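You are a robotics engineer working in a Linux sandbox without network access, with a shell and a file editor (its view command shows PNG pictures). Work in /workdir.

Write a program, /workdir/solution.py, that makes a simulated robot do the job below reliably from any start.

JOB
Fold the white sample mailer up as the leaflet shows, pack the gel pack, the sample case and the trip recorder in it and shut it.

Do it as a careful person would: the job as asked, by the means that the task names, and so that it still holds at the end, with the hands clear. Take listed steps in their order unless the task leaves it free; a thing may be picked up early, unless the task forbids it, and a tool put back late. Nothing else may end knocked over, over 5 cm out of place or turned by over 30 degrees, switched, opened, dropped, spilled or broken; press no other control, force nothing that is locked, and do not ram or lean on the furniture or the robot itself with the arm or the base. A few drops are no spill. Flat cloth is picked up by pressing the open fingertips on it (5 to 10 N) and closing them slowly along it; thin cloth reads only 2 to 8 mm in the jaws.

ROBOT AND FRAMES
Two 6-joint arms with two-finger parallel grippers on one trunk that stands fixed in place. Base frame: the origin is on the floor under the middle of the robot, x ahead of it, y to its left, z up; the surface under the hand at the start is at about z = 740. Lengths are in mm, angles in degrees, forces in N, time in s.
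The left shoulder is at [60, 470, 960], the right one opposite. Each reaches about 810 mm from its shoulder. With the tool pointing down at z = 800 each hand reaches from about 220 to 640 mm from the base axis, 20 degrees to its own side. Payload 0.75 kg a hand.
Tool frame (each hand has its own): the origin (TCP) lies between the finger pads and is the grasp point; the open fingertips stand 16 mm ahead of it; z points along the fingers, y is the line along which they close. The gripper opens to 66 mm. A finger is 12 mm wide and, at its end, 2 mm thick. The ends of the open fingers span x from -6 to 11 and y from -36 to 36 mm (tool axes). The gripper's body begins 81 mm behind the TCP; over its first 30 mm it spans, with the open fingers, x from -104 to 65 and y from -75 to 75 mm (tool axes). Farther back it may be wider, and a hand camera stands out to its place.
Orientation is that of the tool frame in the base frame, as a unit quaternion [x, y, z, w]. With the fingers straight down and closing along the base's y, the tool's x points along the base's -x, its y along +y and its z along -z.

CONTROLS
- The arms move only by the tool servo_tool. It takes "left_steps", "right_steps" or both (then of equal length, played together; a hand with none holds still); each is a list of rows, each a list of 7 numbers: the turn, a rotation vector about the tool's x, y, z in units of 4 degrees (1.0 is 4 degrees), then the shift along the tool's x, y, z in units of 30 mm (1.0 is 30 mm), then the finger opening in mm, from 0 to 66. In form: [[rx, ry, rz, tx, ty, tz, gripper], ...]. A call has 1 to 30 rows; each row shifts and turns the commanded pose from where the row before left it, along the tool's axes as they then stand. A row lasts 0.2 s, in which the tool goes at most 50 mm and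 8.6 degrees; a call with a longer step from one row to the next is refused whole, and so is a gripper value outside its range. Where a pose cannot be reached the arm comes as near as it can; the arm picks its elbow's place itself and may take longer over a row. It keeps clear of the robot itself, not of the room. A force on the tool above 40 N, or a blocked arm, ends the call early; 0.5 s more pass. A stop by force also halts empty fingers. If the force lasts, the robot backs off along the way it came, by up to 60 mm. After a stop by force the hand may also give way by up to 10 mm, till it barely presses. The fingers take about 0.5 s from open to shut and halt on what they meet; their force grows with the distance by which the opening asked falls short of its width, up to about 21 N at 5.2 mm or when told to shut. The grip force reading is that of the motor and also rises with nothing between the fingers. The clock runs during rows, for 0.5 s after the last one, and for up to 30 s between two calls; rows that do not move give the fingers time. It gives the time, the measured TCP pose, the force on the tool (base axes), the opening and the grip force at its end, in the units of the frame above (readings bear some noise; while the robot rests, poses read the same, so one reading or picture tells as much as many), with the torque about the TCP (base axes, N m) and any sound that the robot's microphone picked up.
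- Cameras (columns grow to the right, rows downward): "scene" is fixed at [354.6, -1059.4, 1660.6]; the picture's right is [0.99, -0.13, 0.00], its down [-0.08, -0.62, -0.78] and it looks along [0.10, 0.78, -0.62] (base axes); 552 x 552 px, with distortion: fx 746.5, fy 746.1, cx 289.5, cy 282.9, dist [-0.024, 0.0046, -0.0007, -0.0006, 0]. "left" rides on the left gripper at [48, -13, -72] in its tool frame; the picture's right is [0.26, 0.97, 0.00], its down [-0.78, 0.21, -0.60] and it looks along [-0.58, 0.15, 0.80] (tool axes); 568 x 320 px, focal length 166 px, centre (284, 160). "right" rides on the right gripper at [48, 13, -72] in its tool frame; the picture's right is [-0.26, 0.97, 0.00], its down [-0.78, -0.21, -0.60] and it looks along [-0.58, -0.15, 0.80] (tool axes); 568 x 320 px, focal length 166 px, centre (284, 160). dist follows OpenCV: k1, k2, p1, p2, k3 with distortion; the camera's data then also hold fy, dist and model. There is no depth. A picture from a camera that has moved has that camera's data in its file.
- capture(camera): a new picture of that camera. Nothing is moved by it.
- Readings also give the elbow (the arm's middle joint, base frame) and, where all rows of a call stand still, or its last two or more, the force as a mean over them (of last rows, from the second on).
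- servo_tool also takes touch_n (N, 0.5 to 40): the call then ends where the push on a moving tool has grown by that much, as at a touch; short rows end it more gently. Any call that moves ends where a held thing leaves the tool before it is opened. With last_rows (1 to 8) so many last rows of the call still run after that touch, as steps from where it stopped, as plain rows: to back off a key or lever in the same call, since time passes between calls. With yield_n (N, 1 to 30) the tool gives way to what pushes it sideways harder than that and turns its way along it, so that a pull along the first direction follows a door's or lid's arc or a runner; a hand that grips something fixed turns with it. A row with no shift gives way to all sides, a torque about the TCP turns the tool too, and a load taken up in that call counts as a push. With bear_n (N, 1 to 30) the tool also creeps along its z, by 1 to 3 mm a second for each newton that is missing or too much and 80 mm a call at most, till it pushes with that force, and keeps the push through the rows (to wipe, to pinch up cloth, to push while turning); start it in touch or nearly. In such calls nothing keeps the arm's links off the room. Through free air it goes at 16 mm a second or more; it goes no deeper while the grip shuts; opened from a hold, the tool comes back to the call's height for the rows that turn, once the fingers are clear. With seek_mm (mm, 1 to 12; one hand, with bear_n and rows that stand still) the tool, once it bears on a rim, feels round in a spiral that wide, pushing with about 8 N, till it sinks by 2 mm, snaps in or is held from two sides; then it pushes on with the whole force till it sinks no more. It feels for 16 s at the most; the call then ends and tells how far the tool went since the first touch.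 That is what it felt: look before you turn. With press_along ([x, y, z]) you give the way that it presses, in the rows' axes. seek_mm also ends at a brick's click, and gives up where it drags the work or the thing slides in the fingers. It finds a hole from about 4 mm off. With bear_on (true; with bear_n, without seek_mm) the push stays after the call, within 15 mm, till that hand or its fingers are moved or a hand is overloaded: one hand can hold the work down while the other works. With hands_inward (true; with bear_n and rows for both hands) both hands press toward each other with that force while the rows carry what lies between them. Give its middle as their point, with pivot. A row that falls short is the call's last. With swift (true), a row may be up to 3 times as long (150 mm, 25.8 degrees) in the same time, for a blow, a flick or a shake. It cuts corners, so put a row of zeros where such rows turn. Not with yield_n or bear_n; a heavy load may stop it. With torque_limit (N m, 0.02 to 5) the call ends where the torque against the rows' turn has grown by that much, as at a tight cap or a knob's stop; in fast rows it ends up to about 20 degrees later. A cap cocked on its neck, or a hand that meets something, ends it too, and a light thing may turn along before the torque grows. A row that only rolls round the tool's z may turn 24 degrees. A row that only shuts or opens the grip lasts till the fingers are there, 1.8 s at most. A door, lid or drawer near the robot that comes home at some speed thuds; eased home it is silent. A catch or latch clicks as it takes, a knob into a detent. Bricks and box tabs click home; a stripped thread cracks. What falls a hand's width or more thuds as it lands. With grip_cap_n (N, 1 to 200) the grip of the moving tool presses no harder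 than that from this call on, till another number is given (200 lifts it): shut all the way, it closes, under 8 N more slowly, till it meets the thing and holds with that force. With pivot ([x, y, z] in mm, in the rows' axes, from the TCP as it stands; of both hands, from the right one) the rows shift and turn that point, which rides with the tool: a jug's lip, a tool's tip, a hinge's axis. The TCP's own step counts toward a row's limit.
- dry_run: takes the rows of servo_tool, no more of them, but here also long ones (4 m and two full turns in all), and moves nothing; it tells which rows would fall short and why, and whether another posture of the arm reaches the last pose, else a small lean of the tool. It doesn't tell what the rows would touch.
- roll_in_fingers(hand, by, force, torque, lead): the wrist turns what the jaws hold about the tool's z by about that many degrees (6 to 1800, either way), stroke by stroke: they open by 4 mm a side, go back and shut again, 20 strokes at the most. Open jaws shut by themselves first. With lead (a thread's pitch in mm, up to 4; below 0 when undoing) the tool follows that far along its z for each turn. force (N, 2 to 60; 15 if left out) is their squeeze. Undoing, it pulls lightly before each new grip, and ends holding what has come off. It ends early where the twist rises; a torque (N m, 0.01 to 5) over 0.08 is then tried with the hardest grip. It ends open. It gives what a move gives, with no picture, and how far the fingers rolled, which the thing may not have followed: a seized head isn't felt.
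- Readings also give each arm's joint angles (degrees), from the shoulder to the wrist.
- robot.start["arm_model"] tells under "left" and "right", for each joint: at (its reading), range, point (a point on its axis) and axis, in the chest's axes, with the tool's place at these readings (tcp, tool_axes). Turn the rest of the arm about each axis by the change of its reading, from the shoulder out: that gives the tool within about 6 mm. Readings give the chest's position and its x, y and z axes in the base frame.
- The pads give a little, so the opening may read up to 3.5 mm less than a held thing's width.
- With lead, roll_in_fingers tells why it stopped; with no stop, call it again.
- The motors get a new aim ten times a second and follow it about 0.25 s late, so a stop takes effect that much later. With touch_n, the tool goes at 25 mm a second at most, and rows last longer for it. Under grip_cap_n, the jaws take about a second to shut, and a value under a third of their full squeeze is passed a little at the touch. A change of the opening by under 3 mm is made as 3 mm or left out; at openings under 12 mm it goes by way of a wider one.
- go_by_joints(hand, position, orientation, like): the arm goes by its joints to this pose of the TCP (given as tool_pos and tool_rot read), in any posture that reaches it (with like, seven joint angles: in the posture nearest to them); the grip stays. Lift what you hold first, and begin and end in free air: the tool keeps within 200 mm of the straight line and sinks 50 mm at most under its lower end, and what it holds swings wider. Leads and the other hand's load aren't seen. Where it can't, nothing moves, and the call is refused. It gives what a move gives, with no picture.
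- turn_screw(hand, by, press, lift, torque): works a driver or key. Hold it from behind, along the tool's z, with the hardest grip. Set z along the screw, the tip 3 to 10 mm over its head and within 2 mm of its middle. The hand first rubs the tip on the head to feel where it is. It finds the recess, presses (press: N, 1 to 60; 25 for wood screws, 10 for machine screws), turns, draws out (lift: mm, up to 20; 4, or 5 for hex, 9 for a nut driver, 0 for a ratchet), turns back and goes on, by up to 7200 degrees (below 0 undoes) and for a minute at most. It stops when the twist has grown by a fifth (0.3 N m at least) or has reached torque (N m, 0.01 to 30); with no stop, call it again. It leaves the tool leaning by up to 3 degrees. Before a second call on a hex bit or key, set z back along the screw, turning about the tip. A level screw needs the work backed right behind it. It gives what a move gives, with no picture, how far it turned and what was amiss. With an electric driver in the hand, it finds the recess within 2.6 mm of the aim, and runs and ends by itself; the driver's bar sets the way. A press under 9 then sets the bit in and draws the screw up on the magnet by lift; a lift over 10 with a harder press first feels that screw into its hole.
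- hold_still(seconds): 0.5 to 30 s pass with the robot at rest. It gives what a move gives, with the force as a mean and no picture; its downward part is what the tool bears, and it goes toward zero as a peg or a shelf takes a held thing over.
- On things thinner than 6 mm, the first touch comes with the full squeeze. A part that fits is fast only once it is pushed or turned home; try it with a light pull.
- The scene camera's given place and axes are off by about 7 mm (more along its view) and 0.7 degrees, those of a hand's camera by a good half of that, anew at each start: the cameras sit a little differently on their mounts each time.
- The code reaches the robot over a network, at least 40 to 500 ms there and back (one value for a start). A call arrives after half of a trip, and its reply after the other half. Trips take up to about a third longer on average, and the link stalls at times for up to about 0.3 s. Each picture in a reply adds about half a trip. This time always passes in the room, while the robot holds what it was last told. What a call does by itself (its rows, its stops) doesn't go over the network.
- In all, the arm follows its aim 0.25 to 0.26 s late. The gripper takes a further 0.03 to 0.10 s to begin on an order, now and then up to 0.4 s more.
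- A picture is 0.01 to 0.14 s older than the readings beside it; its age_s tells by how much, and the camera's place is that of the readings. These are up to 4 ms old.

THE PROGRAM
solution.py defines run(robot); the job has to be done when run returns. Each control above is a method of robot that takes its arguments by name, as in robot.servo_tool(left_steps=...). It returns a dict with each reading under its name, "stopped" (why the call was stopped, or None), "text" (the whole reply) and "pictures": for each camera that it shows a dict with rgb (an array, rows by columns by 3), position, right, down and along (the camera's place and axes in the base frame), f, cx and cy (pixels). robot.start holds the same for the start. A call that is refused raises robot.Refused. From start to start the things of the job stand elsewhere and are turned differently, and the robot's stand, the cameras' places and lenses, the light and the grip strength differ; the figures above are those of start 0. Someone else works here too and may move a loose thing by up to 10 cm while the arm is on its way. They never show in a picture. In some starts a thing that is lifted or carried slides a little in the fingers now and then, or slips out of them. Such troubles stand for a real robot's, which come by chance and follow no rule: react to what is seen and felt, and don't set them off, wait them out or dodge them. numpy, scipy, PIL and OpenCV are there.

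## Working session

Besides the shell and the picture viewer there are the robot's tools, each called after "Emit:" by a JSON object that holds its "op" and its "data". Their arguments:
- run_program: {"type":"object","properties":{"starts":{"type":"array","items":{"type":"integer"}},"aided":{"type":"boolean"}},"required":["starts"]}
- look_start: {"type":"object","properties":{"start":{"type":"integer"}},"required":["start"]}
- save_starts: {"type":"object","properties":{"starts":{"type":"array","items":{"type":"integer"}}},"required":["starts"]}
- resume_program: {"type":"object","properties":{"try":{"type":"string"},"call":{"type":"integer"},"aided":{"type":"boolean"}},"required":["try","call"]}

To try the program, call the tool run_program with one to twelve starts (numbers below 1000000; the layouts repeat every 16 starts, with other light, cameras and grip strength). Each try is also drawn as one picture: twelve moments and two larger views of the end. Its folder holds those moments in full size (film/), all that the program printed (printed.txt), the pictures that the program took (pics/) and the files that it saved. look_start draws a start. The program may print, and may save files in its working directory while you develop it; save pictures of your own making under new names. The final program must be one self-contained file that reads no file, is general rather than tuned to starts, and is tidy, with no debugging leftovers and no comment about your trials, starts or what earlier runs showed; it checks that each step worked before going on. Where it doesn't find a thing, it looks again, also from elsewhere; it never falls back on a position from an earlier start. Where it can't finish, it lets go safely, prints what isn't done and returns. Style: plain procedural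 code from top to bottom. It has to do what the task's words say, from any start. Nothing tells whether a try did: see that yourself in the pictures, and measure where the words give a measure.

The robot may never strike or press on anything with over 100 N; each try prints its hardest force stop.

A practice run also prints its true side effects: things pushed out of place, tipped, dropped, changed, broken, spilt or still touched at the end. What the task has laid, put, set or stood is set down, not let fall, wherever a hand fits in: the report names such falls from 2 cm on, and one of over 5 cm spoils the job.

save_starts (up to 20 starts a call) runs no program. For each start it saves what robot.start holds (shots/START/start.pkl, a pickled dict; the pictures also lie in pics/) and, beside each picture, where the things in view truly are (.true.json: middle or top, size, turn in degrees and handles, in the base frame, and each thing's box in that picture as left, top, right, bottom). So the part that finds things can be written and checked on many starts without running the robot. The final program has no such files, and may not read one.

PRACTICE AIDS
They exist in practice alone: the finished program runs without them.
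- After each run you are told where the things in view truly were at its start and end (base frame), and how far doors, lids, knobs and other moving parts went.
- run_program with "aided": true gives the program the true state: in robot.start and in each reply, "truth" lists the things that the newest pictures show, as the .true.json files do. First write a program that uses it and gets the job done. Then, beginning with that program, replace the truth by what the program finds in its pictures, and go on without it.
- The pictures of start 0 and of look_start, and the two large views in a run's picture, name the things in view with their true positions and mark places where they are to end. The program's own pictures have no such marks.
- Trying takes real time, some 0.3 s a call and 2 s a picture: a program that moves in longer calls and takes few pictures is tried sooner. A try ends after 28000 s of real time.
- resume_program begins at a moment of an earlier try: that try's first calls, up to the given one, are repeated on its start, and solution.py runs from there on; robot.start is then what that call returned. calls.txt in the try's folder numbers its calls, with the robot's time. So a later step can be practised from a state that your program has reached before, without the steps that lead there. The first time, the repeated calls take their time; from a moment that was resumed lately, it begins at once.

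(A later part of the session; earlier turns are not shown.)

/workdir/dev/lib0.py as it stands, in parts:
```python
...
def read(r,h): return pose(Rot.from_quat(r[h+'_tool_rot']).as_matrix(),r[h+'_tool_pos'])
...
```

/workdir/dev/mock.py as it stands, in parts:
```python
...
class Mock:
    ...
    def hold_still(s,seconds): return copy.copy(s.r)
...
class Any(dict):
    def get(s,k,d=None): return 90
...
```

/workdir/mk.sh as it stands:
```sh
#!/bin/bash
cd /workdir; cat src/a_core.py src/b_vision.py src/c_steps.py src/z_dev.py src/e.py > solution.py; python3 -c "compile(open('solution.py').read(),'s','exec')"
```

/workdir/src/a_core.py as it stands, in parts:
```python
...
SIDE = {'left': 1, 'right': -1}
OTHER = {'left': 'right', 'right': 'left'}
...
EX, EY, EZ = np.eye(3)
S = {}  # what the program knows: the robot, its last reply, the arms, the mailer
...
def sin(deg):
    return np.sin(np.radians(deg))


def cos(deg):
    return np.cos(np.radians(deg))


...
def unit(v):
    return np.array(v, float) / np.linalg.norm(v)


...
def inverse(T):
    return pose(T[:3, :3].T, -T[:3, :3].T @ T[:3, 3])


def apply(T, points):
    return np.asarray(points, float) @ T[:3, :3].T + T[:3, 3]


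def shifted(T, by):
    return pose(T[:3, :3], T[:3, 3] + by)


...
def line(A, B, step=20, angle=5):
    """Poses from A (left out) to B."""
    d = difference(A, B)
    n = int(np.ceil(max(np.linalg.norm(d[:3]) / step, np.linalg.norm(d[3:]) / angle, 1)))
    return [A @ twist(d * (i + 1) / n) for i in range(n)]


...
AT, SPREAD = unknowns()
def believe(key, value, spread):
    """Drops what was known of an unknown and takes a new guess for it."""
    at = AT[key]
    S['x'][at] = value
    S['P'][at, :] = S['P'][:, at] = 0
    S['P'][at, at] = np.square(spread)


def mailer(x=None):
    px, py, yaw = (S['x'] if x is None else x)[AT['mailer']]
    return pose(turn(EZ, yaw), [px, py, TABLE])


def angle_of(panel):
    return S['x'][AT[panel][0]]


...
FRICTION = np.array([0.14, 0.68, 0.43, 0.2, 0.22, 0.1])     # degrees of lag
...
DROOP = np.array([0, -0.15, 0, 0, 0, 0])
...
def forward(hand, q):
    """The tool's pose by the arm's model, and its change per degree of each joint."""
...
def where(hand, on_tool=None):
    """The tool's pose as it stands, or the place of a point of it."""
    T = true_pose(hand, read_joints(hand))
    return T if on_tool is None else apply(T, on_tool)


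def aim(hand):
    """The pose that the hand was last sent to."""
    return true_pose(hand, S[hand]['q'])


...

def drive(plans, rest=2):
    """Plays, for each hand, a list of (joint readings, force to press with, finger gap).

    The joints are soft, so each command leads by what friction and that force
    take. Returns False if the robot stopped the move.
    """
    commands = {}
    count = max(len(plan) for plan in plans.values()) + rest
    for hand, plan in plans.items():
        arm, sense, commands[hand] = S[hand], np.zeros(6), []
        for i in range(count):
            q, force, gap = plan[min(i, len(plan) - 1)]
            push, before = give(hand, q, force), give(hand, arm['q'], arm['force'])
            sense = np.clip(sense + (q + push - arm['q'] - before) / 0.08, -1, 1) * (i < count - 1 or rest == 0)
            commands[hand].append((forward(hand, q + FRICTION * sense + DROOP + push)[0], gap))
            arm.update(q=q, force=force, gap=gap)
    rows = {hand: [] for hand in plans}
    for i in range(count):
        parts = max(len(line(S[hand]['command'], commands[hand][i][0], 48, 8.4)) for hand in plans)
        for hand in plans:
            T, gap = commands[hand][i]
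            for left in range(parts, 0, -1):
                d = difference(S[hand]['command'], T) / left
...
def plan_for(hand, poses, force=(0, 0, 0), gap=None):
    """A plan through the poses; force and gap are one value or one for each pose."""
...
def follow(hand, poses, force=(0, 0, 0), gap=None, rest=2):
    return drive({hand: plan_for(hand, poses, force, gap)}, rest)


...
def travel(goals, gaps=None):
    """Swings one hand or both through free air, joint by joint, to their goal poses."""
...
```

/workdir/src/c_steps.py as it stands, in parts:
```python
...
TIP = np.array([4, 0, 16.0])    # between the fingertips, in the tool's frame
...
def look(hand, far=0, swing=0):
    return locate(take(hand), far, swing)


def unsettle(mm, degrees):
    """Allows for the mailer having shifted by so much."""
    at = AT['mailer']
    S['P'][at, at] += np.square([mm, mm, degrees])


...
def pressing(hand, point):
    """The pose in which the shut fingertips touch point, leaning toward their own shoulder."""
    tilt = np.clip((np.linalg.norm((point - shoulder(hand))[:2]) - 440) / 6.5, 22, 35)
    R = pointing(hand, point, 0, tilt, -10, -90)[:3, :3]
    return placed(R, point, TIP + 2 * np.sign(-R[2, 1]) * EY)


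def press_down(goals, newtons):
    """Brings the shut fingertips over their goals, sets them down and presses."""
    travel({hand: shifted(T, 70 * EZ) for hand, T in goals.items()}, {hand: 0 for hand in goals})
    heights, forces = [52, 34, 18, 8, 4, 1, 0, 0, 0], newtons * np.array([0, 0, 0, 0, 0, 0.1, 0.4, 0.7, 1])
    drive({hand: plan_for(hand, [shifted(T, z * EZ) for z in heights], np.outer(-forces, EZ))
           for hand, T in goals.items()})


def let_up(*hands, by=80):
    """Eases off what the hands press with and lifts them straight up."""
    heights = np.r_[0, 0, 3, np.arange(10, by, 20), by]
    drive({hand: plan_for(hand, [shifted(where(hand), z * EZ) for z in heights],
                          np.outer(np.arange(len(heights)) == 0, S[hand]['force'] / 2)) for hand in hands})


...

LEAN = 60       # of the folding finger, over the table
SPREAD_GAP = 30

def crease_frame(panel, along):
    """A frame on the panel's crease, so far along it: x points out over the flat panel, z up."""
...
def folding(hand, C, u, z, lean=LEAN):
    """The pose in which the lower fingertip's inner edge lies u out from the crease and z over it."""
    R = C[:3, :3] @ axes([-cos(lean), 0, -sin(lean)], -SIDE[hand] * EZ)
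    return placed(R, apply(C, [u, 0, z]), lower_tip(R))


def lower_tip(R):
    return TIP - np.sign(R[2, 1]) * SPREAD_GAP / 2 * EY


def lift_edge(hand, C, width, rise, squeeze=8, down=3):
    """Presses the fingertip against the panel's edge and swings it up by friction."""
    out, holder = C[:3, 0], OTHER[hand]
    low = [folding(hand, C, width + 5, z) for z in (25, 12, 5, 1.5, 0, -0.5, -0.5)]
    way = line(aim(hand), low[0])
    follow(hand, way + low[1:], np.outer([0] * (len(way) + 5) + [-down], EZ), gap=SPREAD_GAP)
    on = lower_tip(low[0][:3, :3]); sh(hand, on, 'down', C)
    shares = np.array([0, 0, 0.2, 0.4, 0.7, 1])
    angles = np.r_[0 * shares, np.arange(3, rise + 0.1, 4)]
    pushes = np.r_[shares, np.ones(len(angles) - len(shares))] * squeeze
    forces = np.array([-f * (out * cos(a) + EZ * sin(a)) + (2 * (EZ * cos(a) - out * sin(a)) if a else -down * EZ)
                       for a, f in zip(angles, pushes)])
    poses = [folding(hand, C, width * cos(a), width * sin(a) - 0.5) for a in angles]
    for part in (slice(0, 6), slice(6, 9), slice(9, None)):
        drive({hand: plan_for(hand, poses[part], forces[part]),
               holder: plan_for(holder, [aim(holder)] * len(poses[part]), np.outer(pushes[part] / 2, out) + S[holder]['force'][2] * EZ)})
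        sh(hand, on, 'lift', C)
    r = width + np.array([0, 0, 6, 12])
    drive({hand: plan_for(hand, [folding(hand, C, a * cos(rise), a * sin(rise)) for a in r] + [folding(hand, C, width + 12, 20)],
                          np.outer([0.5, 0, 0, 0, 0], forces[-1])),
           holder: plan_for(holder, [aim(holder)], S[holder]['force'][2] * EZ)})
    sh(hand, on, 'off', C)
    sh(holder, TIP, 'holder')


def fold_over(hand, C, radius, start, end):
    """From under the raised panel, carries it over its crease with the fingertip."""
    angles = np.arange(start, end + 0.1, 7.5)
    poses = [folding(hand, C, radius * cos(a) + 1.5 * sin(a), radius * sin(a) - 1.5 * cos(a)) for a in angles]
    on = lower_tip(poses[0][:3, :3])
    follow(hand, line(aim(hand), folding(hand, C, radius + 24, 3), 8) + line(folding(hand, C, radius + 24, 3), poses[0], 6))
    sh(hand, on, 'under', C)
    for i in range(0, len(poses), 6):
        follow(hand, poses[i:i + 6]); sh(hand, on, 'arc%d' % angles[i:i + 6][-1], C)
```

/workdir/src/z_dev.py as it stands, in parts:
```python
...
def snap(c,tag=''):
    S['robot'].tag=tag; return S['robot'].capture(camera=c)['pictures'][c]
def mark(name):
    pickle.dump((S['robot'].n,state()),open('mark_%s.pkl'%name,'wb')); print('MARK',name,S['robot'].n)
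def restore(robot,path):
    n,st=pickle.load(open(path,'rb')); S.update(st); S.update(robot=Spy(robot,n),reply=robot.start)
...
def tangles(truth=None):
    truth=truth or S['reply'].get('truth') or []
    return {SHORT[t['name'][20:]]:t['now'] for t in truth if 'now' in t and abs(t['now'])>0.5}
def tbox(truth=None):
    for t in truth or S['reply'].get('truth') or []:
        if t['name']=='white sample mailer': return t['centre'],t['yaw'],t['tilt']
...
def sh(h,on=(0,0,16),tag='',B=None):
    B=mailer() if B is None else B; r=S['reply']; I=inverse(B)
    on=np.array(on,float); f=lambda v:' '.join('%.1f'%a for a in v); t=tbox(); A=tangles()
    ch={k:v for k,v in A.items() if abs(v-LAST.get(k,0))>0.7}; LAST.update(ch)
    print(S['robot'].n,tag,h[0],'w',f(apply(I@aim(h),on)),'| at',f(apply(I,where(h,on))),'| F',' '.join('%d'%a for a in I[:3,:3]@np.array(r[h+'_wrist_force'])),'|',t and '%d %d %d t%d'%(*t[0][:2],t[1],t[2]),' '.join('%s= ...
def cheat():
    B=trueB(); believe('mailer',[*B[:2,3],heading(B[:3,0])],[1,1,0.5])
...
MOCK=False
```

```bash
cd /workdir; python3 - <<'E'
s=open('src/c_steps.py').read()
s=s.replace("LEAN = 60 ","LEAN = 62 ")
s=s[:s.index('def lift_edge')]+'''def lift_edge(hand, C, width, rise=51, push=9):
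    """Sets the fingertip on the table, presses it against the panel's edge and swings that up by friction."""
    out = C[:3, 0]
    way = line(aim(hand), folding(hand, C, width + 3, 15)) + [folding(hand, C, width + 3, z) for z in (8, 3, 0, -1, -1, -1)]
    follow(hand, way, np.outer([0] * (len(way) - 1) + [-2], EZ), SPREAD_GAP)
    on = lower_tip(way[-1]); sh(hand, on, 'down', C)
    short = apply(inverse(C), where(hand, on))[0] - width + 1
    q = S[hand]['q']
    sweep = forward(hand, q)[1][:3, 0]
    waist, along = np.eye(6)[0] * short / (sweep @ -out), unit(sweep / (sweep @ -out))
    plan = [(q + waist * a, along * 0.8 * push * b - 2 * EZ, SPREAD_GAP) for a, b in ((0.5, 0), (1, 0.2), (1, 0.6), (1, 1))]
    drive({hand: plan + [(q + waist, -out * push - 4 * EZ, SPREAD_GAP)]}, rest=0); sh(hand, on, 'push', C)
    T, angles = aim(hand), np.r_[1, np.arange(4, rise + 0.1, 4)]
    poses = [shifted(T, width * (out * (cos(a) - 1) + EZ * sin(a))) for a in angles]
    forces = np.array([-push * (out * cos(a) + EZ * sin(a)) + min(a / 8, 2.5) * (EZ * cos(a) - out * sin(a)) for a in angles])
    for part in (slice(0, 4), slice(4, 9), slice(9, None)):
        follow(hand, poses[part], forces[part], rest=0); sh(hand, on, 'lift', C)
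    held = S['reply'][hand + '_grip_force'] > 0.7
    r = width + np.array([0, 0, 6, 12])
    follow(hand, [folding(hand, C, a * cos(rise), a * sin(rise)) for a in r] + [folding(hand, C, width + 8, 28)],
           np.outer([0.5, 0, 0, 0, 0], forces[-1]))
    sh(hand, on, 'off', C)
    return held


'''+s[s.index('def fold_over'):]
s=s.replace("follow(hand, line(aim(hand), folding(hand, C, radius + 24, 3), 8) + line(folding(hand, C, radius + 24, 3), poses[0], 6))","follow(hand, line(aim(hand), folding(hand, C, radius + 24, 4), 8) + line(folding(hand, C, radius + 24, 4), poses[0], 6))")
open('src/c_steps.py','w').write(s)
s=open('src/z_dev.py').read()
s=s.replace("""'| F',' '.join('%d'%a for a in I[:3,:3]@np.array(r[h+'_wrist_force'])),""","""'| F',' '.join('%d'%a for a in I[:3,:3]@np.array(r[h+'_wrist_force'])),'g%.1f'%r[h+'_grip_force'],""")
open('src/z_dev.py','w').write(s)
E
cat > src/e.py <<'E'
def main(robot):
    restore(robot,'/workdir/runs/021_start3/mark_held.pkl')
    for hand,panel in (('left','left side'),('right','right side')):
        o=OTHER[hand]
        if hand=='right':
            C,w=crease_frame(panel,0)
            travel({hand:folding(hand,C,w+30,80)},{hand:66})
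            press_down({o:pressing(o,apply(mailer(),[25*SIDE[hand],0,3]))},18); unsettle(2,1); sh(o,TIP,'hold')
            print(look(hand),S['x'][AT['mailer']],tbox())
        C,w=crease_frame(panel,0)
        lift_edge(hand,C,w); snap(hand,'lifted')
        if tangles().get('s'+panel[0].upper(),0)>8:
            fold_over(hand,C,27,15,165); snap('scene','over')
            for f in (4,8,12):
                follow(hand,[folding(hand,C,-27,5)],-f*EZ); sh(hand,lower_tip(aim(hand)),'press',C)
            follow(hand,[folding(hand,C,27*cos(a)+3,27*sin(a)+3) for a in (165,150,135,120,105,90,70)]+[folding(hand,C,25,45),folding(hand,C,50,90)])
            sh(hand,TIP,'done',C); believe(panel,88,10); print(look(hand),angle_of(panel))
        else: let_up(hand)
        let_up(o,by=110); mark(panel[0])
E
./mk.sh; python3 dev/mock.py 3 | tail -8
```

```text
True [385.5  -5.6 -85. ] ([391.0, -35.0, 741.0], -17.0, 0)
   !! call 75 hands 21 low 38 leaflet 476 pitch 34
   !! call 76 hands 23 low 38 leaflet 476 pitch 35
   !! call 77 hands 22 low 36 leaflet 477 pitch 35
True 88.0
   !! call 80 hands 88 low 23 leaflet 441 pitch 28
MARK r 80
time 67 calls 35
```

Emit:
{"op": "resume_program", "data": {"try": "021_start3", "call": 38, "aided": true}}

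```text
start 3: the program ran to its end; ended at 134 s after 22 calls; force stops 0; side effects: none; picture: runs/024_start3/film.png
truly, at the start (base frame, mm): white sample mailer middle [391.0, -35.0, 741.0], turned -17.0 degrees; gel pack middle [458.0, 293.0, 751.0], turned -65.0 degrees; white sample mailer inside top [391.0, -33.0, 743.0], turned -17.0 degrees; sample case middle [498.0, -301.0, 752.0], turned 46.0 degrees; trip recorder middle [362.0, -284.0, 749.0], turned -139.0 degrees; white sample mailer left back ear middle [305.0, 72.0, 741.0], turned to 0.0 degrees (shut 90.0, open 0.0); white sample mailer inner wall middle [354.0, -157.0, 741.0], turned to 0.0 degrees (shut 90.0, open 0.0); white sample mailer left lid wing middle [337.0, 142.0, 741.0], turned to 0.0 degrees (shut 90.0, open 0.0); white sample mailer wall top middle [361.0, -134.0, 741.0], turned to -0.0 degrees (shut 90.0, open 0.0); white sample mailer back wall middle [413.0, 40.0, 741.0], turned to -0.0 degrees (shut 90.0, open 0.0); white sample mailer front wall middle [368.0, -110.0, 741.0], turned to -0.0 degrees (shut 90.0, open 0.0); white sample mailer lid middle [434.0, 110.0, 741.0], turned to -0.0 degrees (shut 90.0, open 0.0); white sample mailer left side middle [282.0, -2.0, 741.0], turned to 0.0 degrees (shut 90.0, open 0.0); white sample mailer right front ear middle [476.0, -144.0, 741.0], turned to -0.0 degrees (shut 90.0, open 0.0); white sample mailer lid flap middle [454.0, 176.0, 741.0], turned to 0.0 degrees (shut 90.0, open 0.0); white sample mailer left front ear middle [259.0, -79.0, 741.0], turned to -0.0 degrees (shut 90.0, open 0.0)
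truly, at the end (base frame, mm): white sample mailer middle [388.0, -4.0, 741.0], turned -85.0 degrees; gel pack middle [458.0, 293.0, 751.0], turned -65.0 degrees; white sample mailer inside top [390.0, -4.0, 743.0], turned -85.0 degrees; sample case middle [498.0, -301.0, 752.0], turned 46.0 degrees; trip recorder middle [362.0, -284.0, 749.0], turned -139.0 degrees; white sample mailer right side middle [398.0, -117.0, 742.0], turned to 0.0 degrees (shut 90.0, open 0.0); white sample mailer left side middle [377.0, 108.0, 742.0], turned to 0.1 degrees (shut 90.0, open 0.0); white sample mailer front wall middle [310.0, -11.0, 742.0], turned to 0.4 degrees (shut 90.0, open 0.0); white sample mailer right back ear middle [475.0, -110.0, 742.0], turned to 0.6 degrees (shut 90.0, open 0.0); white sample mailer back wall middle [466.0, 3.0, 742.0], turned to 0.0 degrees (shut 90.0, open 0.0); white sample mailer wall top middle [285.0, -14.0, 742.0], turned to -0.0 degrees (shut 90.0, open 0.0); white sample mailer right front ear middle [318.0, -124.0, 742.0], turned to 0.3 degrees (shut 90.0, open 0.0); white sample mailer left front ear middle [297.0, 101.0, 742.0], turned to 0.0 degrees (shut 90.0, open 0.0); white sample mailer left back ear middle [455.0, 115.0, 742.0], turned to 0.2 degrees (shut 90.0, open 0.0); white sample mailer inner wall middle [261.0, -16.0, 742.0], turned to -0.0 degrees (shut 90.0, open 0.0); white sample mailer right lid wing middle [550.0, -92.0, 742.0], turned to 0.8 degrees (shut 90.0, open 0.0)
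truly, parts that move: white sample mailer left back ear turns from 90 (shut) to 0 (open) degrees: 0 at the start, 0 to 0.3 on the way, 0.2 at the end; white sample mailer inner wall turns from 90 (shut) to 0 (open) degrees: 0 at the start, 0 to 0 on the way, -0 at the end; white sample mailer left lid wing turns from 90 (shut) to 0 (open) degrees: 0 at the start, 0 to 0.8 on the way, 0.8 at the end; white sample mailer wall top turns from 90 (shut) to 0 (open) degrees: -0 at the start, -0 to -0 on the way, -0 at the end; white sample mailer back wall turns from 90 (shut) to 0 (open) degrees: -0 at the start, -0 to 0.1 on the way, 0 at the end; white sample mailer front wall turns from 90 (shut) to 0 (open) degrees: -0 at the start, -0 to 0.4 on the way, 0.4 at the end; white sample mailer lid turns from 90 (shut) to 0 (open) degrees: -0 at the start, -0.1 to -0 on the way, -0.1 at the end; white sample mailer left side turns from 90 (shut) to 0 (open) degrees: 0 at the start, 0 to 9.3 on the way, 0.1 at the end
39 down l w 46.1 0.0 -1.0 | at 46.4 3.6 -0.6 | F -2 -2 0 g0.1 | 387 -5 -85 t0 
40 push l w 42.0 5.4 -1.0 | at 41.2 10.3 -0.7 | F 6 -1 -3 g4.0 | 387 -5 -85 t0 
41 lift l w 41.0 5.4 7.9 | at 41.0 10.1 6.2 | F 5 0 -9 g2.7 | 387 -6 -85 t0 sL=9
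42 lift l w 35.4 5.4 21.8 | at 24.0 20.4 23.2 | F 0 1 -7 g0.0 | 387 -6 -85 t0 
43 lift l w 27.7 5.4 31.0 | at 20.0 20.3 29.8 | F 0 0 -7 g0.1 | 387 -6 -85 t0 
44 off l w 51.1 -0.0 28.0 | at 51.0 4.2 29.7 | F -1 0 0 g0.1 | 387 -6 -85 t0 
MARK l 47
50 hold l w -23.3 0.7 3.7 | at -26.8 -3.1 2.3 | F -4 -2 16 g19.3 | 388 -5 -85 t0 
True [386.8  -4.9 -84.9] ([388.0, -5.0, 741.0], -85.0, 0)
52 down r w 46.1 -0.0 -1.0 | at 47.4 3.8 -1.4 | F 0 1 -1 g0.1 | 388 -5 -85 t0 wR=1
53 push r w 41.0 -4.2 -1.0 | at 41.6 -2.4 -1.7 | F 11 -2 5 g3.2 | 388 -5 -85 t0 
54 lift r w 40.1 -4.2 7.9 | at 41.0 -1.9 4.6 | F 6 3 -8 g4.0 | 388 -5 -85 t0 sR=8
55 lift r w 34.4 -4.2 21.8 | at 17.7 -15.7 20.7 | F -1 0 -7 g0.1 | 388 -5 -85 t0 
56 lift r w 26.7 -4.2 31.0 | at 14.2 -14.5 26.8 | F 0 0 -6 g0.0 | 388 -5 -85 t0 
57 off r w 51.1 -0.0 28.0 | at 53.0 4.1 29.0 | F -1 4 0 g0.0 | 388 -5 -85 t0 
MARK r 60
```

```bash
cd /workdir; cat > src/e.py <<'E'
def main(robot):
    restore(robot,'/workdir/runs/021_start3/mark_held.pkl')
    hand,panel,o='left','left side','right'
    for lean in (70,58,46):
      for down,sq in ((4,10),(4,13),(4,16),(8,16),(8,20)):
        if not MOCK: cheat()
        C,w=crease_frame(panel,0); out=C[:3,0]
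        f=lambda u,z:folding(hand,C,u,z,lean)
        on=lower_tip(f(0,0)[:3,:3]); at=lambda:apply(inverse(C),where(hand,on))
        way=line(aim(hand),f(w+3,15))+[f(w+3,z) for z in (8,3,0,-1,-1,-1)]
        follow(hand,way,np.outer([0]*(len(way)-1)+[-2],EZ),gap=30,rest=2)
        pd=at()
        q=S[hand]['q']; t=forward(hand,q)[1][:3,0]; dq=(pd[0]-w+1)/(t@-out); tu=unit(t*np.sign(t@-out)); q1=q+np.eye(6)[0]*dq
        hold=lambda fs:plan_for(o,[aim(o)]*len(fs),np.outer(fs,out)*0.6*sq-20*EZ)
        drive({hand:[(q+np.eye(6)[0]*dq*a,tu*6*b-2*EZ,30) for a,b in ((.5,0),(1,.3),(1,1))]+[(q1,-out*sq*b-down*EZ,30) for b in (.6,.8,1)],o:hold([0,0,.3,.6,.8,1])},rest=0)
        p0=at(); F0=C[:3,:3].T@S['reply']['left_wrist_force']; T=aim(hand); g0=S['reply']['left_grip_force']
        A=(1,4,7,10,12,12)
        follow(hand,[shifted(T,out*w*(cos(a)-1)+EZ*(w*sin(a))) for a in A],[-sq*(out*cos(a)+EZ*sin(a))+EZ*a/3 for a in A],rest=0)
        p1=at(); F1=C[:3,:3].T@S['reply']['left_wrist_force']; a1=tangles().get('sL'); g1=S['reply']['left_grip_force']
        S['reply']=S['robot'].hold_still(seconds=2)
        print(lean,down,sq,p0,F0.round(),g0,p1,F1.round(),g1,a1,tangles().get('sL'),tbox()[0][:2])
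        drive({hand:plan_for(hand,[f(w,6),f(w+4,6),f(w+9,8),f(w+10,20)],np.outer([-sq/2,0,0,0],out)),o:hold([.5,0])})
        if tangles().get('sL',0)>2: return
E
./mk.sh; python3 dev/mock.py 3 | grep -v "^[4567]" | tail -1
```

```text
time 8 calls 4
```

Emit:
{"op": "resume_program", "data": {"try": "021_start3", "call": 38, "aided": true}}

```text
start 3: the program ran to its end; ended at 249 s after 75 calls; force stops 0; side effects: mailer is still touched; picture: runs/025_start3/film.png
truly, at the start (base frame, mm): white sample mailer middle [391.0, -35.0, 741.0], turned -17.0 degrees; gel pack middle [458.0, 293.0, 751.0], turned -65.0 degrees; white sample mailer inside top [391.0, -33.0, 743.0], turned -17.0 degrees; sample case middle [498.0, -301.0, 752.0], turned 46.0 degrees; trip recorder middle [362.0, -284.0, 749.0], turned -139.0 degrees; white sample mailer left back ear middle [305.0, 72.0, 741.0], turned to 0.0 degrees (shut 90.0, open 0.0); white sample mailer inner wall middle [354.0, -157.0, 741.0], turned to 0.0 degrees (shut 90.0, open 0.0); white sample mailer left lid wing middle [337.0, 142.0, 741.0], turned to 0.0 degrees (shut 90.0, open 0.0); white sample mailer wall top middle [361.0, -134.0, 741.0], turned to -0.0 degrees (shut 90.0, open 0.0); white sample mailer back wall middle [413.0, 40.0, 741.0], turned to -0.0 degrees (shut 90.0, open 0.0); white sample mailer front wall middle [368.0, -110.0, 741.0], turned to -0.0 degrees (shut 90.0, open 0.0); white sample mailer lid middle [434.0, 110.0, 741.0], turned to -0.0 degrees (shut 90.0, open 0.0); white sample mailer left side middle [282.0, -2.0, 741.0], turned to 0.0 degrees (shut 90.0, open 0.0); white sample mailer right front ear middle [476.0, -144.0, 741.0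], turned to -0.0 degrees (shut 90.0, open 0.0); white sample mailer lid flap middle [454.0, 176.0, 741.0], turned to 0.0 degrees (shut 90.0, open 0.0); white sample mailer left front ear middle [259.0, -79.0, 741.0], turned to -0.0 degrees (shut 90.0, open 0.0)
truly, at the end (base frame, mm): white sample mailer middle [386.0, -40.0, 741.0], turned -70.0 degrees; gel pack middle [458.0, 293.0, 751.0], turned -65.0 degrees; white sample mailer inside top [387.0, -39.0, 743.0], turned -70.0 degrees; sample case middle [498.0, -301.0, 752.0], turned 46.0 degrees; trip recorder middle [362.0, -284.0, 749.0], turned -139.0 degrees; white sample mailer left side middle [347.0, 67.0, 742.0], turned to 0.2 degrees (shut 90.0, open 0.0); white sample mailer back wall middle [459.0, -13.0, 742.0], turned to 0.1 degrees (shut 90.0, open 0.0); white sample mailer front wall middle [312.0, -67.0, 742.0], turned to 0.2 degrees (shut 90.0, open 0.0); white sample mailer left back ear middle [420.0, 93.0, 742.0], turned to 0.2 degrees (shut 90.0, open 0.0); white sample mailer left front ear middle [271.0, 39.0, 742.0], turned to 0.2 degrees (shut 90.0, open 0.0); white sample mailer wall top middle [289.0, -75.0, 742.0], turned to -0.0 degrees (shut 90.0, open 0.0); white sample mailer right side middle [425.0, -146.0, 742.0], turned to 0.1 degrees (shut 90.0, open 0.0); white sample mailer inner wall middle [266.0, -83.0, 742.0], turned to -0.0 degrees (shut 90.0, open 0.0); white sample mailer right back ear middle [497.0, -119.0, 742.0], turned to 0.5 degrees (shut 90.0, open 0.0); white sample mailer right front ear middle [349.0, -173.0, 742.0], turned to 0.2 degrees (shut 90.0, open 0.0); white sample mailer lid middle [528.0, 12.0, 742.0], turned to -0.1 degrees (shut 90.0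, open 0.0)
truly, parts that move: white sample mailer left back ear turns from 90 (shut) to 0 (open) degrees: 0 at the start, 0 to 0.3 on the way, 0.2 at the end; white sample mailer inner wall turns from 90 (shut) to 0 (open) degrees: 0 at the start, 0 to 0 on the way, -0 at the end; white sample mailer left lid wing turns from 90 (shut) to 0 (open) degrees: 0 at the start, 0 to 0.8 on the way, 0.8 at the end; white sample mailer wall top turns from 90 (shut) to 0 (open) degrees: -0 at the start, -0 to -0 on the way, -0 at the end; white sample mailer back wall turns from 90 (shut) to 0 (open) degrees: -0 at the start, -0 to 0.2 on the way, 0.1 at the end; white sample mailer front wall turns from 90 (shut) to 0 (open) degrees: -0 at the start, -0 to 0.4 on the way, 0.2 at the end; white sample mailer lid turns from 90 (shut) to 0 (open) degrees: -0 at the start, -0.2 to -0 on the way, -0.1 at the end; white sample mailer left side turns from 90 (shut) to 0 (open) degrees: 0 at the start, 0 to 15.3 on the way, 0.2 at the end
70 4 10 [41.1  9.4 -1. ] [ 5. -4. -4.] 4.6 [40.3  9.3  8. ] [  5.  -2. -10.] 4.0 12.3 13.3 [387.0, -5.0]
70 4 13 [40.8 10.1 -0.7] [10. -2. -3.] 5.7 [40.3 10.4  7.5] [ 10.  -0. -10.] 4.8 11.4 12.6 [387.0, -5.0]
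70 4 16 [39.3 12.1 -0.3] [13. -1. -3.] 5.9 [35.3 15.   8.2] [ 8. -0. -9.] 5.3 12.1 13.5 [386.0, -12.0]
70 8 16 [40.3 13.3 -0.6] [12. -0. -0.] 5.9 [35.8 15.7  7.1] [ 10.  -1. -10.] 4.6 11.1 12.4 [386.0, -16.0]
70 8 20 [39.5 11.1 -0.6] [16.  1. -1.] 5.7 [31.4 19.2  8.6] [ 11.  -0. -10.] 4.9 12.9 14.8 [385.0, -26.0]
58 4 10 [41.  12.7 -0.5] [ 7.  1. -5.] 2.5 [28.4 21.8 16.6] [-2. -2. -6.] 0.1 None None [384.0, -27.0]
58 4 13 [40.  14.1  0. ] [ 6. -4. -4.] 5.0 [38.9 14.1  8.5] [  6.  -2. -10.] 4.6 12.2 13.2 [385.0, -29.0]
58 4 16 [40.9 15.4 -0.1] [13.  1. -3.] 5.0 [36.  16.3 10. ] [-2. -4. -9.] 0.0 None None [380.0, -26.0]
58 8 16 [41.6 14.5 -0.4] [ 9. -1. -3.] 2.7 [25.1 25.6 18.3] [-1. -1. -6.] 0.0 0.6 0.6 [380.0, -25.0]
58 8 20 [40.3 17.7 -0.2] [13. -3. -2.] 5.5 [36.6 20.3  9.2] [ 9. -1. -8.] 5.8 13.4 None [377.0, -26.0]
46 4 10 [40.8 15.5 -0.2] [ 6. -1. -5.] 2.3 [31.  20.6 17.6] [-1. -2. -6.] 0.1 None None [378.0, -27.0]
46 4 13 [40.9 17.1 -0.2] [ 9. -1. -4.] 3.3 [29.8 25.4 18. ] [-0.  0. -6.] 0.0 None None [380.0, -29.0]
46 4 16 [40.  23.8  0.1] [14. -0. -4.] 4.5 [37.5 24.   9.8] [  8.  -1. -10.] 3.8 12.0 12.8 [382.0, -32.0]
46 8 16 [40.3 23.5 -0.2] [12. -0. -0.] 4.6 [38.3 24.8  9.4] [  9.  -2. -10.] 4.0 11.4 12.3 [385.0, -34.0]
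46 8 20 [41.1 21.5 -0.1] [17. -1.  0.] 5.1 [36.  24.9 11.8] [  7.  -2. -10.] 3.5 14.4 15.3 [386.0, -40.0]
```

```bash
cd /workdir; python3 - <<'E'
s=open('src/a_core.py').read()
s=s.replace("def drive(plans, rest=2):","def drive(plans, rest=2, lead=1):").replace("q + FRICTION * sense + DROOP","q + lead * FRICTION * sense + DROOP")
open('src/a_core.py','w').write(s)
s=open('src/c_steps.py').read()
s=s.replace("SPREAD_GAP = 30","SPREAD_GAP = 44")
open('src/c_steps.py','w').write(s)
s=open('src/e.py').read()
s=s.replace("for lean in (70,58,46)","for lean in (82,76,70)").replace("((4,10),(4,13),(4,16),(8,16),(8,20))","((4,6),(4,8),(4,10),(7,10),(4,12))").replace("gap=30","gap=44").replace(",30)",",44)").replace("o:hold([0,0,.3,.6,.8,1])},rest=0)","o:hold([0,0,.3,.6,.8,1])},rest=0,lead=0)").replace("0.6*sq","0.8*sq").replace("(8,3,0,-1,-1,-1)","(8,3,0,-1.5,-1.5,-1.5)")
open('src/e.py','w').write(s)
E
./mk.sh; sed -i 's/if tangles().get(.sL.,0)>2: return/if not MOCK and tangles().get("sL",0)>2: return/' src/e.py; ./mk.sh; python3 dev/mock.py 3 | grep -v "^[45678]" | tail -4
```

```text
   !! call 81 hands 22 low 38 leaflet 428 pitch 34
   !! call 85 hands 15 low 36 leaflet 442 pitch 26
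   !! call 86 hands 17 low 39 leaflet 425 pitch 34
time 112 calls 60
```

Emit:
{"op": "resume_program", "data": {"try": "021_start3", "call": 38, "aided": true}}

```text
start 3: the program ran to its end; ended at 249 s after 75 calls; force stops 0; side effects: mailer is still touched; picture: runs/026_start3/film.png
truly, at the start (base frame, mm): white sample mailer middle [391.0, -35.0, 741.0], turned -17.0 degrees; gel pack middle [458.0, 293.0, 751.0], turned -65.0 degrees; white sample mailer inside top [391.0, -33.0, 743.0], turned -17.0 degrees; sample case middle [498.0, -301.0, 752.0], turned 46.0 degrees; trip recorder middle [362.0, -284.0, 749.0], turned -139.0 degrees; white sample mailer left back ear middle [305.0, 72.0, 741.0], turned to 0.0 degrees (shut 90.0, open 0.0); white sample mailer inner wall middle [354.0, -157.0, 741.0], turned to 0.0 degrees (shut 90.0, open 0.0); white sample mailer left lid wing middle [337.0, 142.0, 741.0], turned to 0.0 degrees (shut 90.0, open 0.0); white sample mailer wall top middle [361.0, -134.0, 741.0], turned to -0.0 degrees (shut 90.0, open 0.0); white sample mailer back wall middle [413.0, 40.0, 741.0], turned to -0.0 degrees (shut 90.0, open 0.0); white sample mailer front wall middle [368.0, -110.0, 741.0], turned to -0.0 degrees (shut 90.0, open 0.0); white sample mailer lid middle [434.0, 110.0, 741.0], turned to -0.0 degrees (shut 90.0, open 0.0); white sample mailer left side middle [282.0, -2.0, 741.0], turned to 0.0 degrees (shut 90.0, open 0.0); white sample mailer right front ear middle [476.0, -144.0, 741.0], turned to -0.0 degrees (shut 90.0, open 0.0); white sample mailer lid flap middle [454.0, 176.0, 741.0], turned to 0.0 degrees (shut 90.0, open 0.0); white sample mailer left front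 ear middle [259.0, -79.0, 741.0], turned to -0.0 degrees (shut 90.0, open 0.0)
truly, at the end (base frame, mm): white sample mailer middle [387.0, -6.0, 741.0], turned -84.0 degrees; gel pack middle [458.0, 293.0, 751.0], turned -65.0 degrees; white sample mailer inside top [389.0, -6.0, 743.0], turned -84.0 degrees; sample case middle [498.0, -301.0, 752.0], turned 46.0 degrees; trip recorder middle [362.0, -284.0, 749.0], turned -139.0 degrees; white sample mailer left side middle [375.0, 107.0, 742.0], turned to 0.0 degrees (shut 90.0, open 0.0); white sample mailer right side middle [399.0, -118.0, 742.0], turned to 0.1 degrees (shut 90.0, open 0.0); white sample mailer back wall middle [465.0, 2.0, 742.0], turned to 0.2 degrees (shut 90.0, open 0.0); white sample mailer left back ear middle [452.0, 115.0, 742.0], turned to 0.2 degrees (shut 90.0, open 0.0); white sample mailer front wall middle [309.0, -14.0, 742.0], turned to 0.3 degrees (shut 90.0, open 0.0); white sample mailer left front ear middle [295.0, 98.0, 742.0], turned to -0.0 degrees (shut 90.0, open 0.0); white sample mailer right back ear middle [476.0, -110.0, 742.0], turned to 0.5 degrees (shut 90.0, open 0.0); white sample mailer wall top middle [284.0, -17.0, 742.0], turned to -0.0 degrees (shut 90.0, open 0.0); white sample mailer right front ear middle [319.0, -127.0, 742.0], turned to 0.2 degrees (shut 90.0, open 0.0); white sample mailer inner wall middle [260.0, -19.0, 742.0], turned to -0.0 degrees (shut 90.0, open 0.0); white sample mailer lid middle [537.0, 10.0, 742.0], turned to -0.2 degrees (shut 90.0, open 0.0)
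truly, parts that move: white sample mailer left back ear turns from 90 (shut) to 0 (open) degrees: 0 at the start, 0 to 0.3 on the way, 0.2 at the end; white sample mailer inner wall turns from 90 (shut) to 0 (open) degrees: 0 at the start, 0 to 0 on the way, -0 at the end; white sample mailer left lid wing turns from 90 (shut) to 0 (open) degrees: 0 at the start, 0 to 0.8 on the way, 0.8 at the end; white sample mailer wall top turns from 90 (shut) to 0 (open) degrees: -0 at the start, -0 to -0 on the way, -0 at the end; white sample mailer back wall turns from 90 (shut) to 0 (open) degrees: -0 at the start, -0 to 0.2 on the way, 0.2 at the end; white sample mailer front wall turns from 90 (shut) to 0 (open) degrees: -0 at the start, -0 to 0.4 on the way, 0.3 at the end; white sample mailer lid turns from 90 (shut) to 0 (open) degrees: -0 at the start, -0.2 to -0 on the way, -0.2 at the end; white sample mailer left side turns from 90 (shut) to 0 (open) degrees: 0 at the start, 0 to 12.4 on the way, 0 at the end
82 4 6 [41.5 13.1 -1.5] [6. 0. 2.] 2.7 [41.  13.1  5.8] [ 5.  0. -9.] 2.6 9.8 11.1 [386.0, -5.0]
82 4 8 [41.6 12.4 -1.7] [9. 3. 1.] 2.2 [40.9 12.7  4.7] [ 6. -2. -9.] 4.3 8.7 9.9 [387.0, -5.0]
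82 4 10 [41.3 12.2 -1.7] [10.  1.  1.] 3.7 [40.8 12.3  4.8] [10. -0. -9.] 4.7 8.5 9.9 [387.0, -5.0]
82 7 10 [41.5 11.3 -1.8] [ 8. -1.  4.] 2.9 [40.6 11.4  4.6] [ 8. -1. -9.] 4.8 9.0 10.3 [387.0, -5.0]
82 4 12 [40.9 11.1 -1.6] [ 9. -2.  1.] 4.9 [40.4 11.2  4.4] [  8.  -2. -10.] 5.7 7.8 9.1 [387.0, -5.0]
76 4 6 [41.5 13.5 -1.2] [10.  5.  1.] 1.5 [41.  13.3  4.6] [  7.   2. -10.] 3.5 8.2 9.5 [387.0, -5.0]
76 4 8 [41.1 12.7 -1.4] [9. 2. 1.] 2.6 [40.6 12.8  5.9] [ 8.  1. -9.] 3.8 9.7 11.0 [386.0, -5.0]
76 4 10 [41.4 12.6 -1.5] [9. 2. 2.] 2.8 [40.4 12.8  4.7] [ 10.   0. -10.] 4.7 8.2 9.5 [387.0, -5.0]
76 7 10 [41.2 12.  -1.4] [ 6. -2.  3.] 3.6 [40.4 12.   6.1] [  6.  -2. -10.] 4.5 10.2 11.4 [387.0, -5.0]
76 4 12 [41.  12.6 -1.3] [11.  1.  1.] 4.6 [40.1 12.7  5.2] [ 8. -2. -9.] 6.1 8.6 9.7 [387.0, -6.0]
70 4 6 [42.3 11.5 -1. ] [5. 0. 2.] 1.4 [41.  11.3  5.7] [  4.  -1. -10.] 4.4 9.4 10.4 [387.0, -6.0]
70 4 8 [41.5 11.1 -1. ] [8. 1. 2.] 3.2 [40.5 11.1  7. ] [  5.  -3. -11.] 4.1 11.1 12.0 [387.0, -6.0]
70 4 10 [41.5 10.1 -1.1] [9. 2. 0.] 2.8 [40.8 10.3  6.8] [ 8.  1. -9.] 4.1 10.6 11.8 [387.0, -6.0]
70 7 10 [41.9 10.4 -0.9] [9. 0. 3.] 1.8 [40.9 10.5  7.1] [  9.   1. -10.] 3.6 11.2 12.4 [387.0, -6.0]
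70 4 12 [41.2 10.6 -0.8] [ 8. -2.  2.] 5.2 [41.  10.9  6.3] [10.  0. -9.] 4.8 9.9 11.0 [387.0, -6.0]
```

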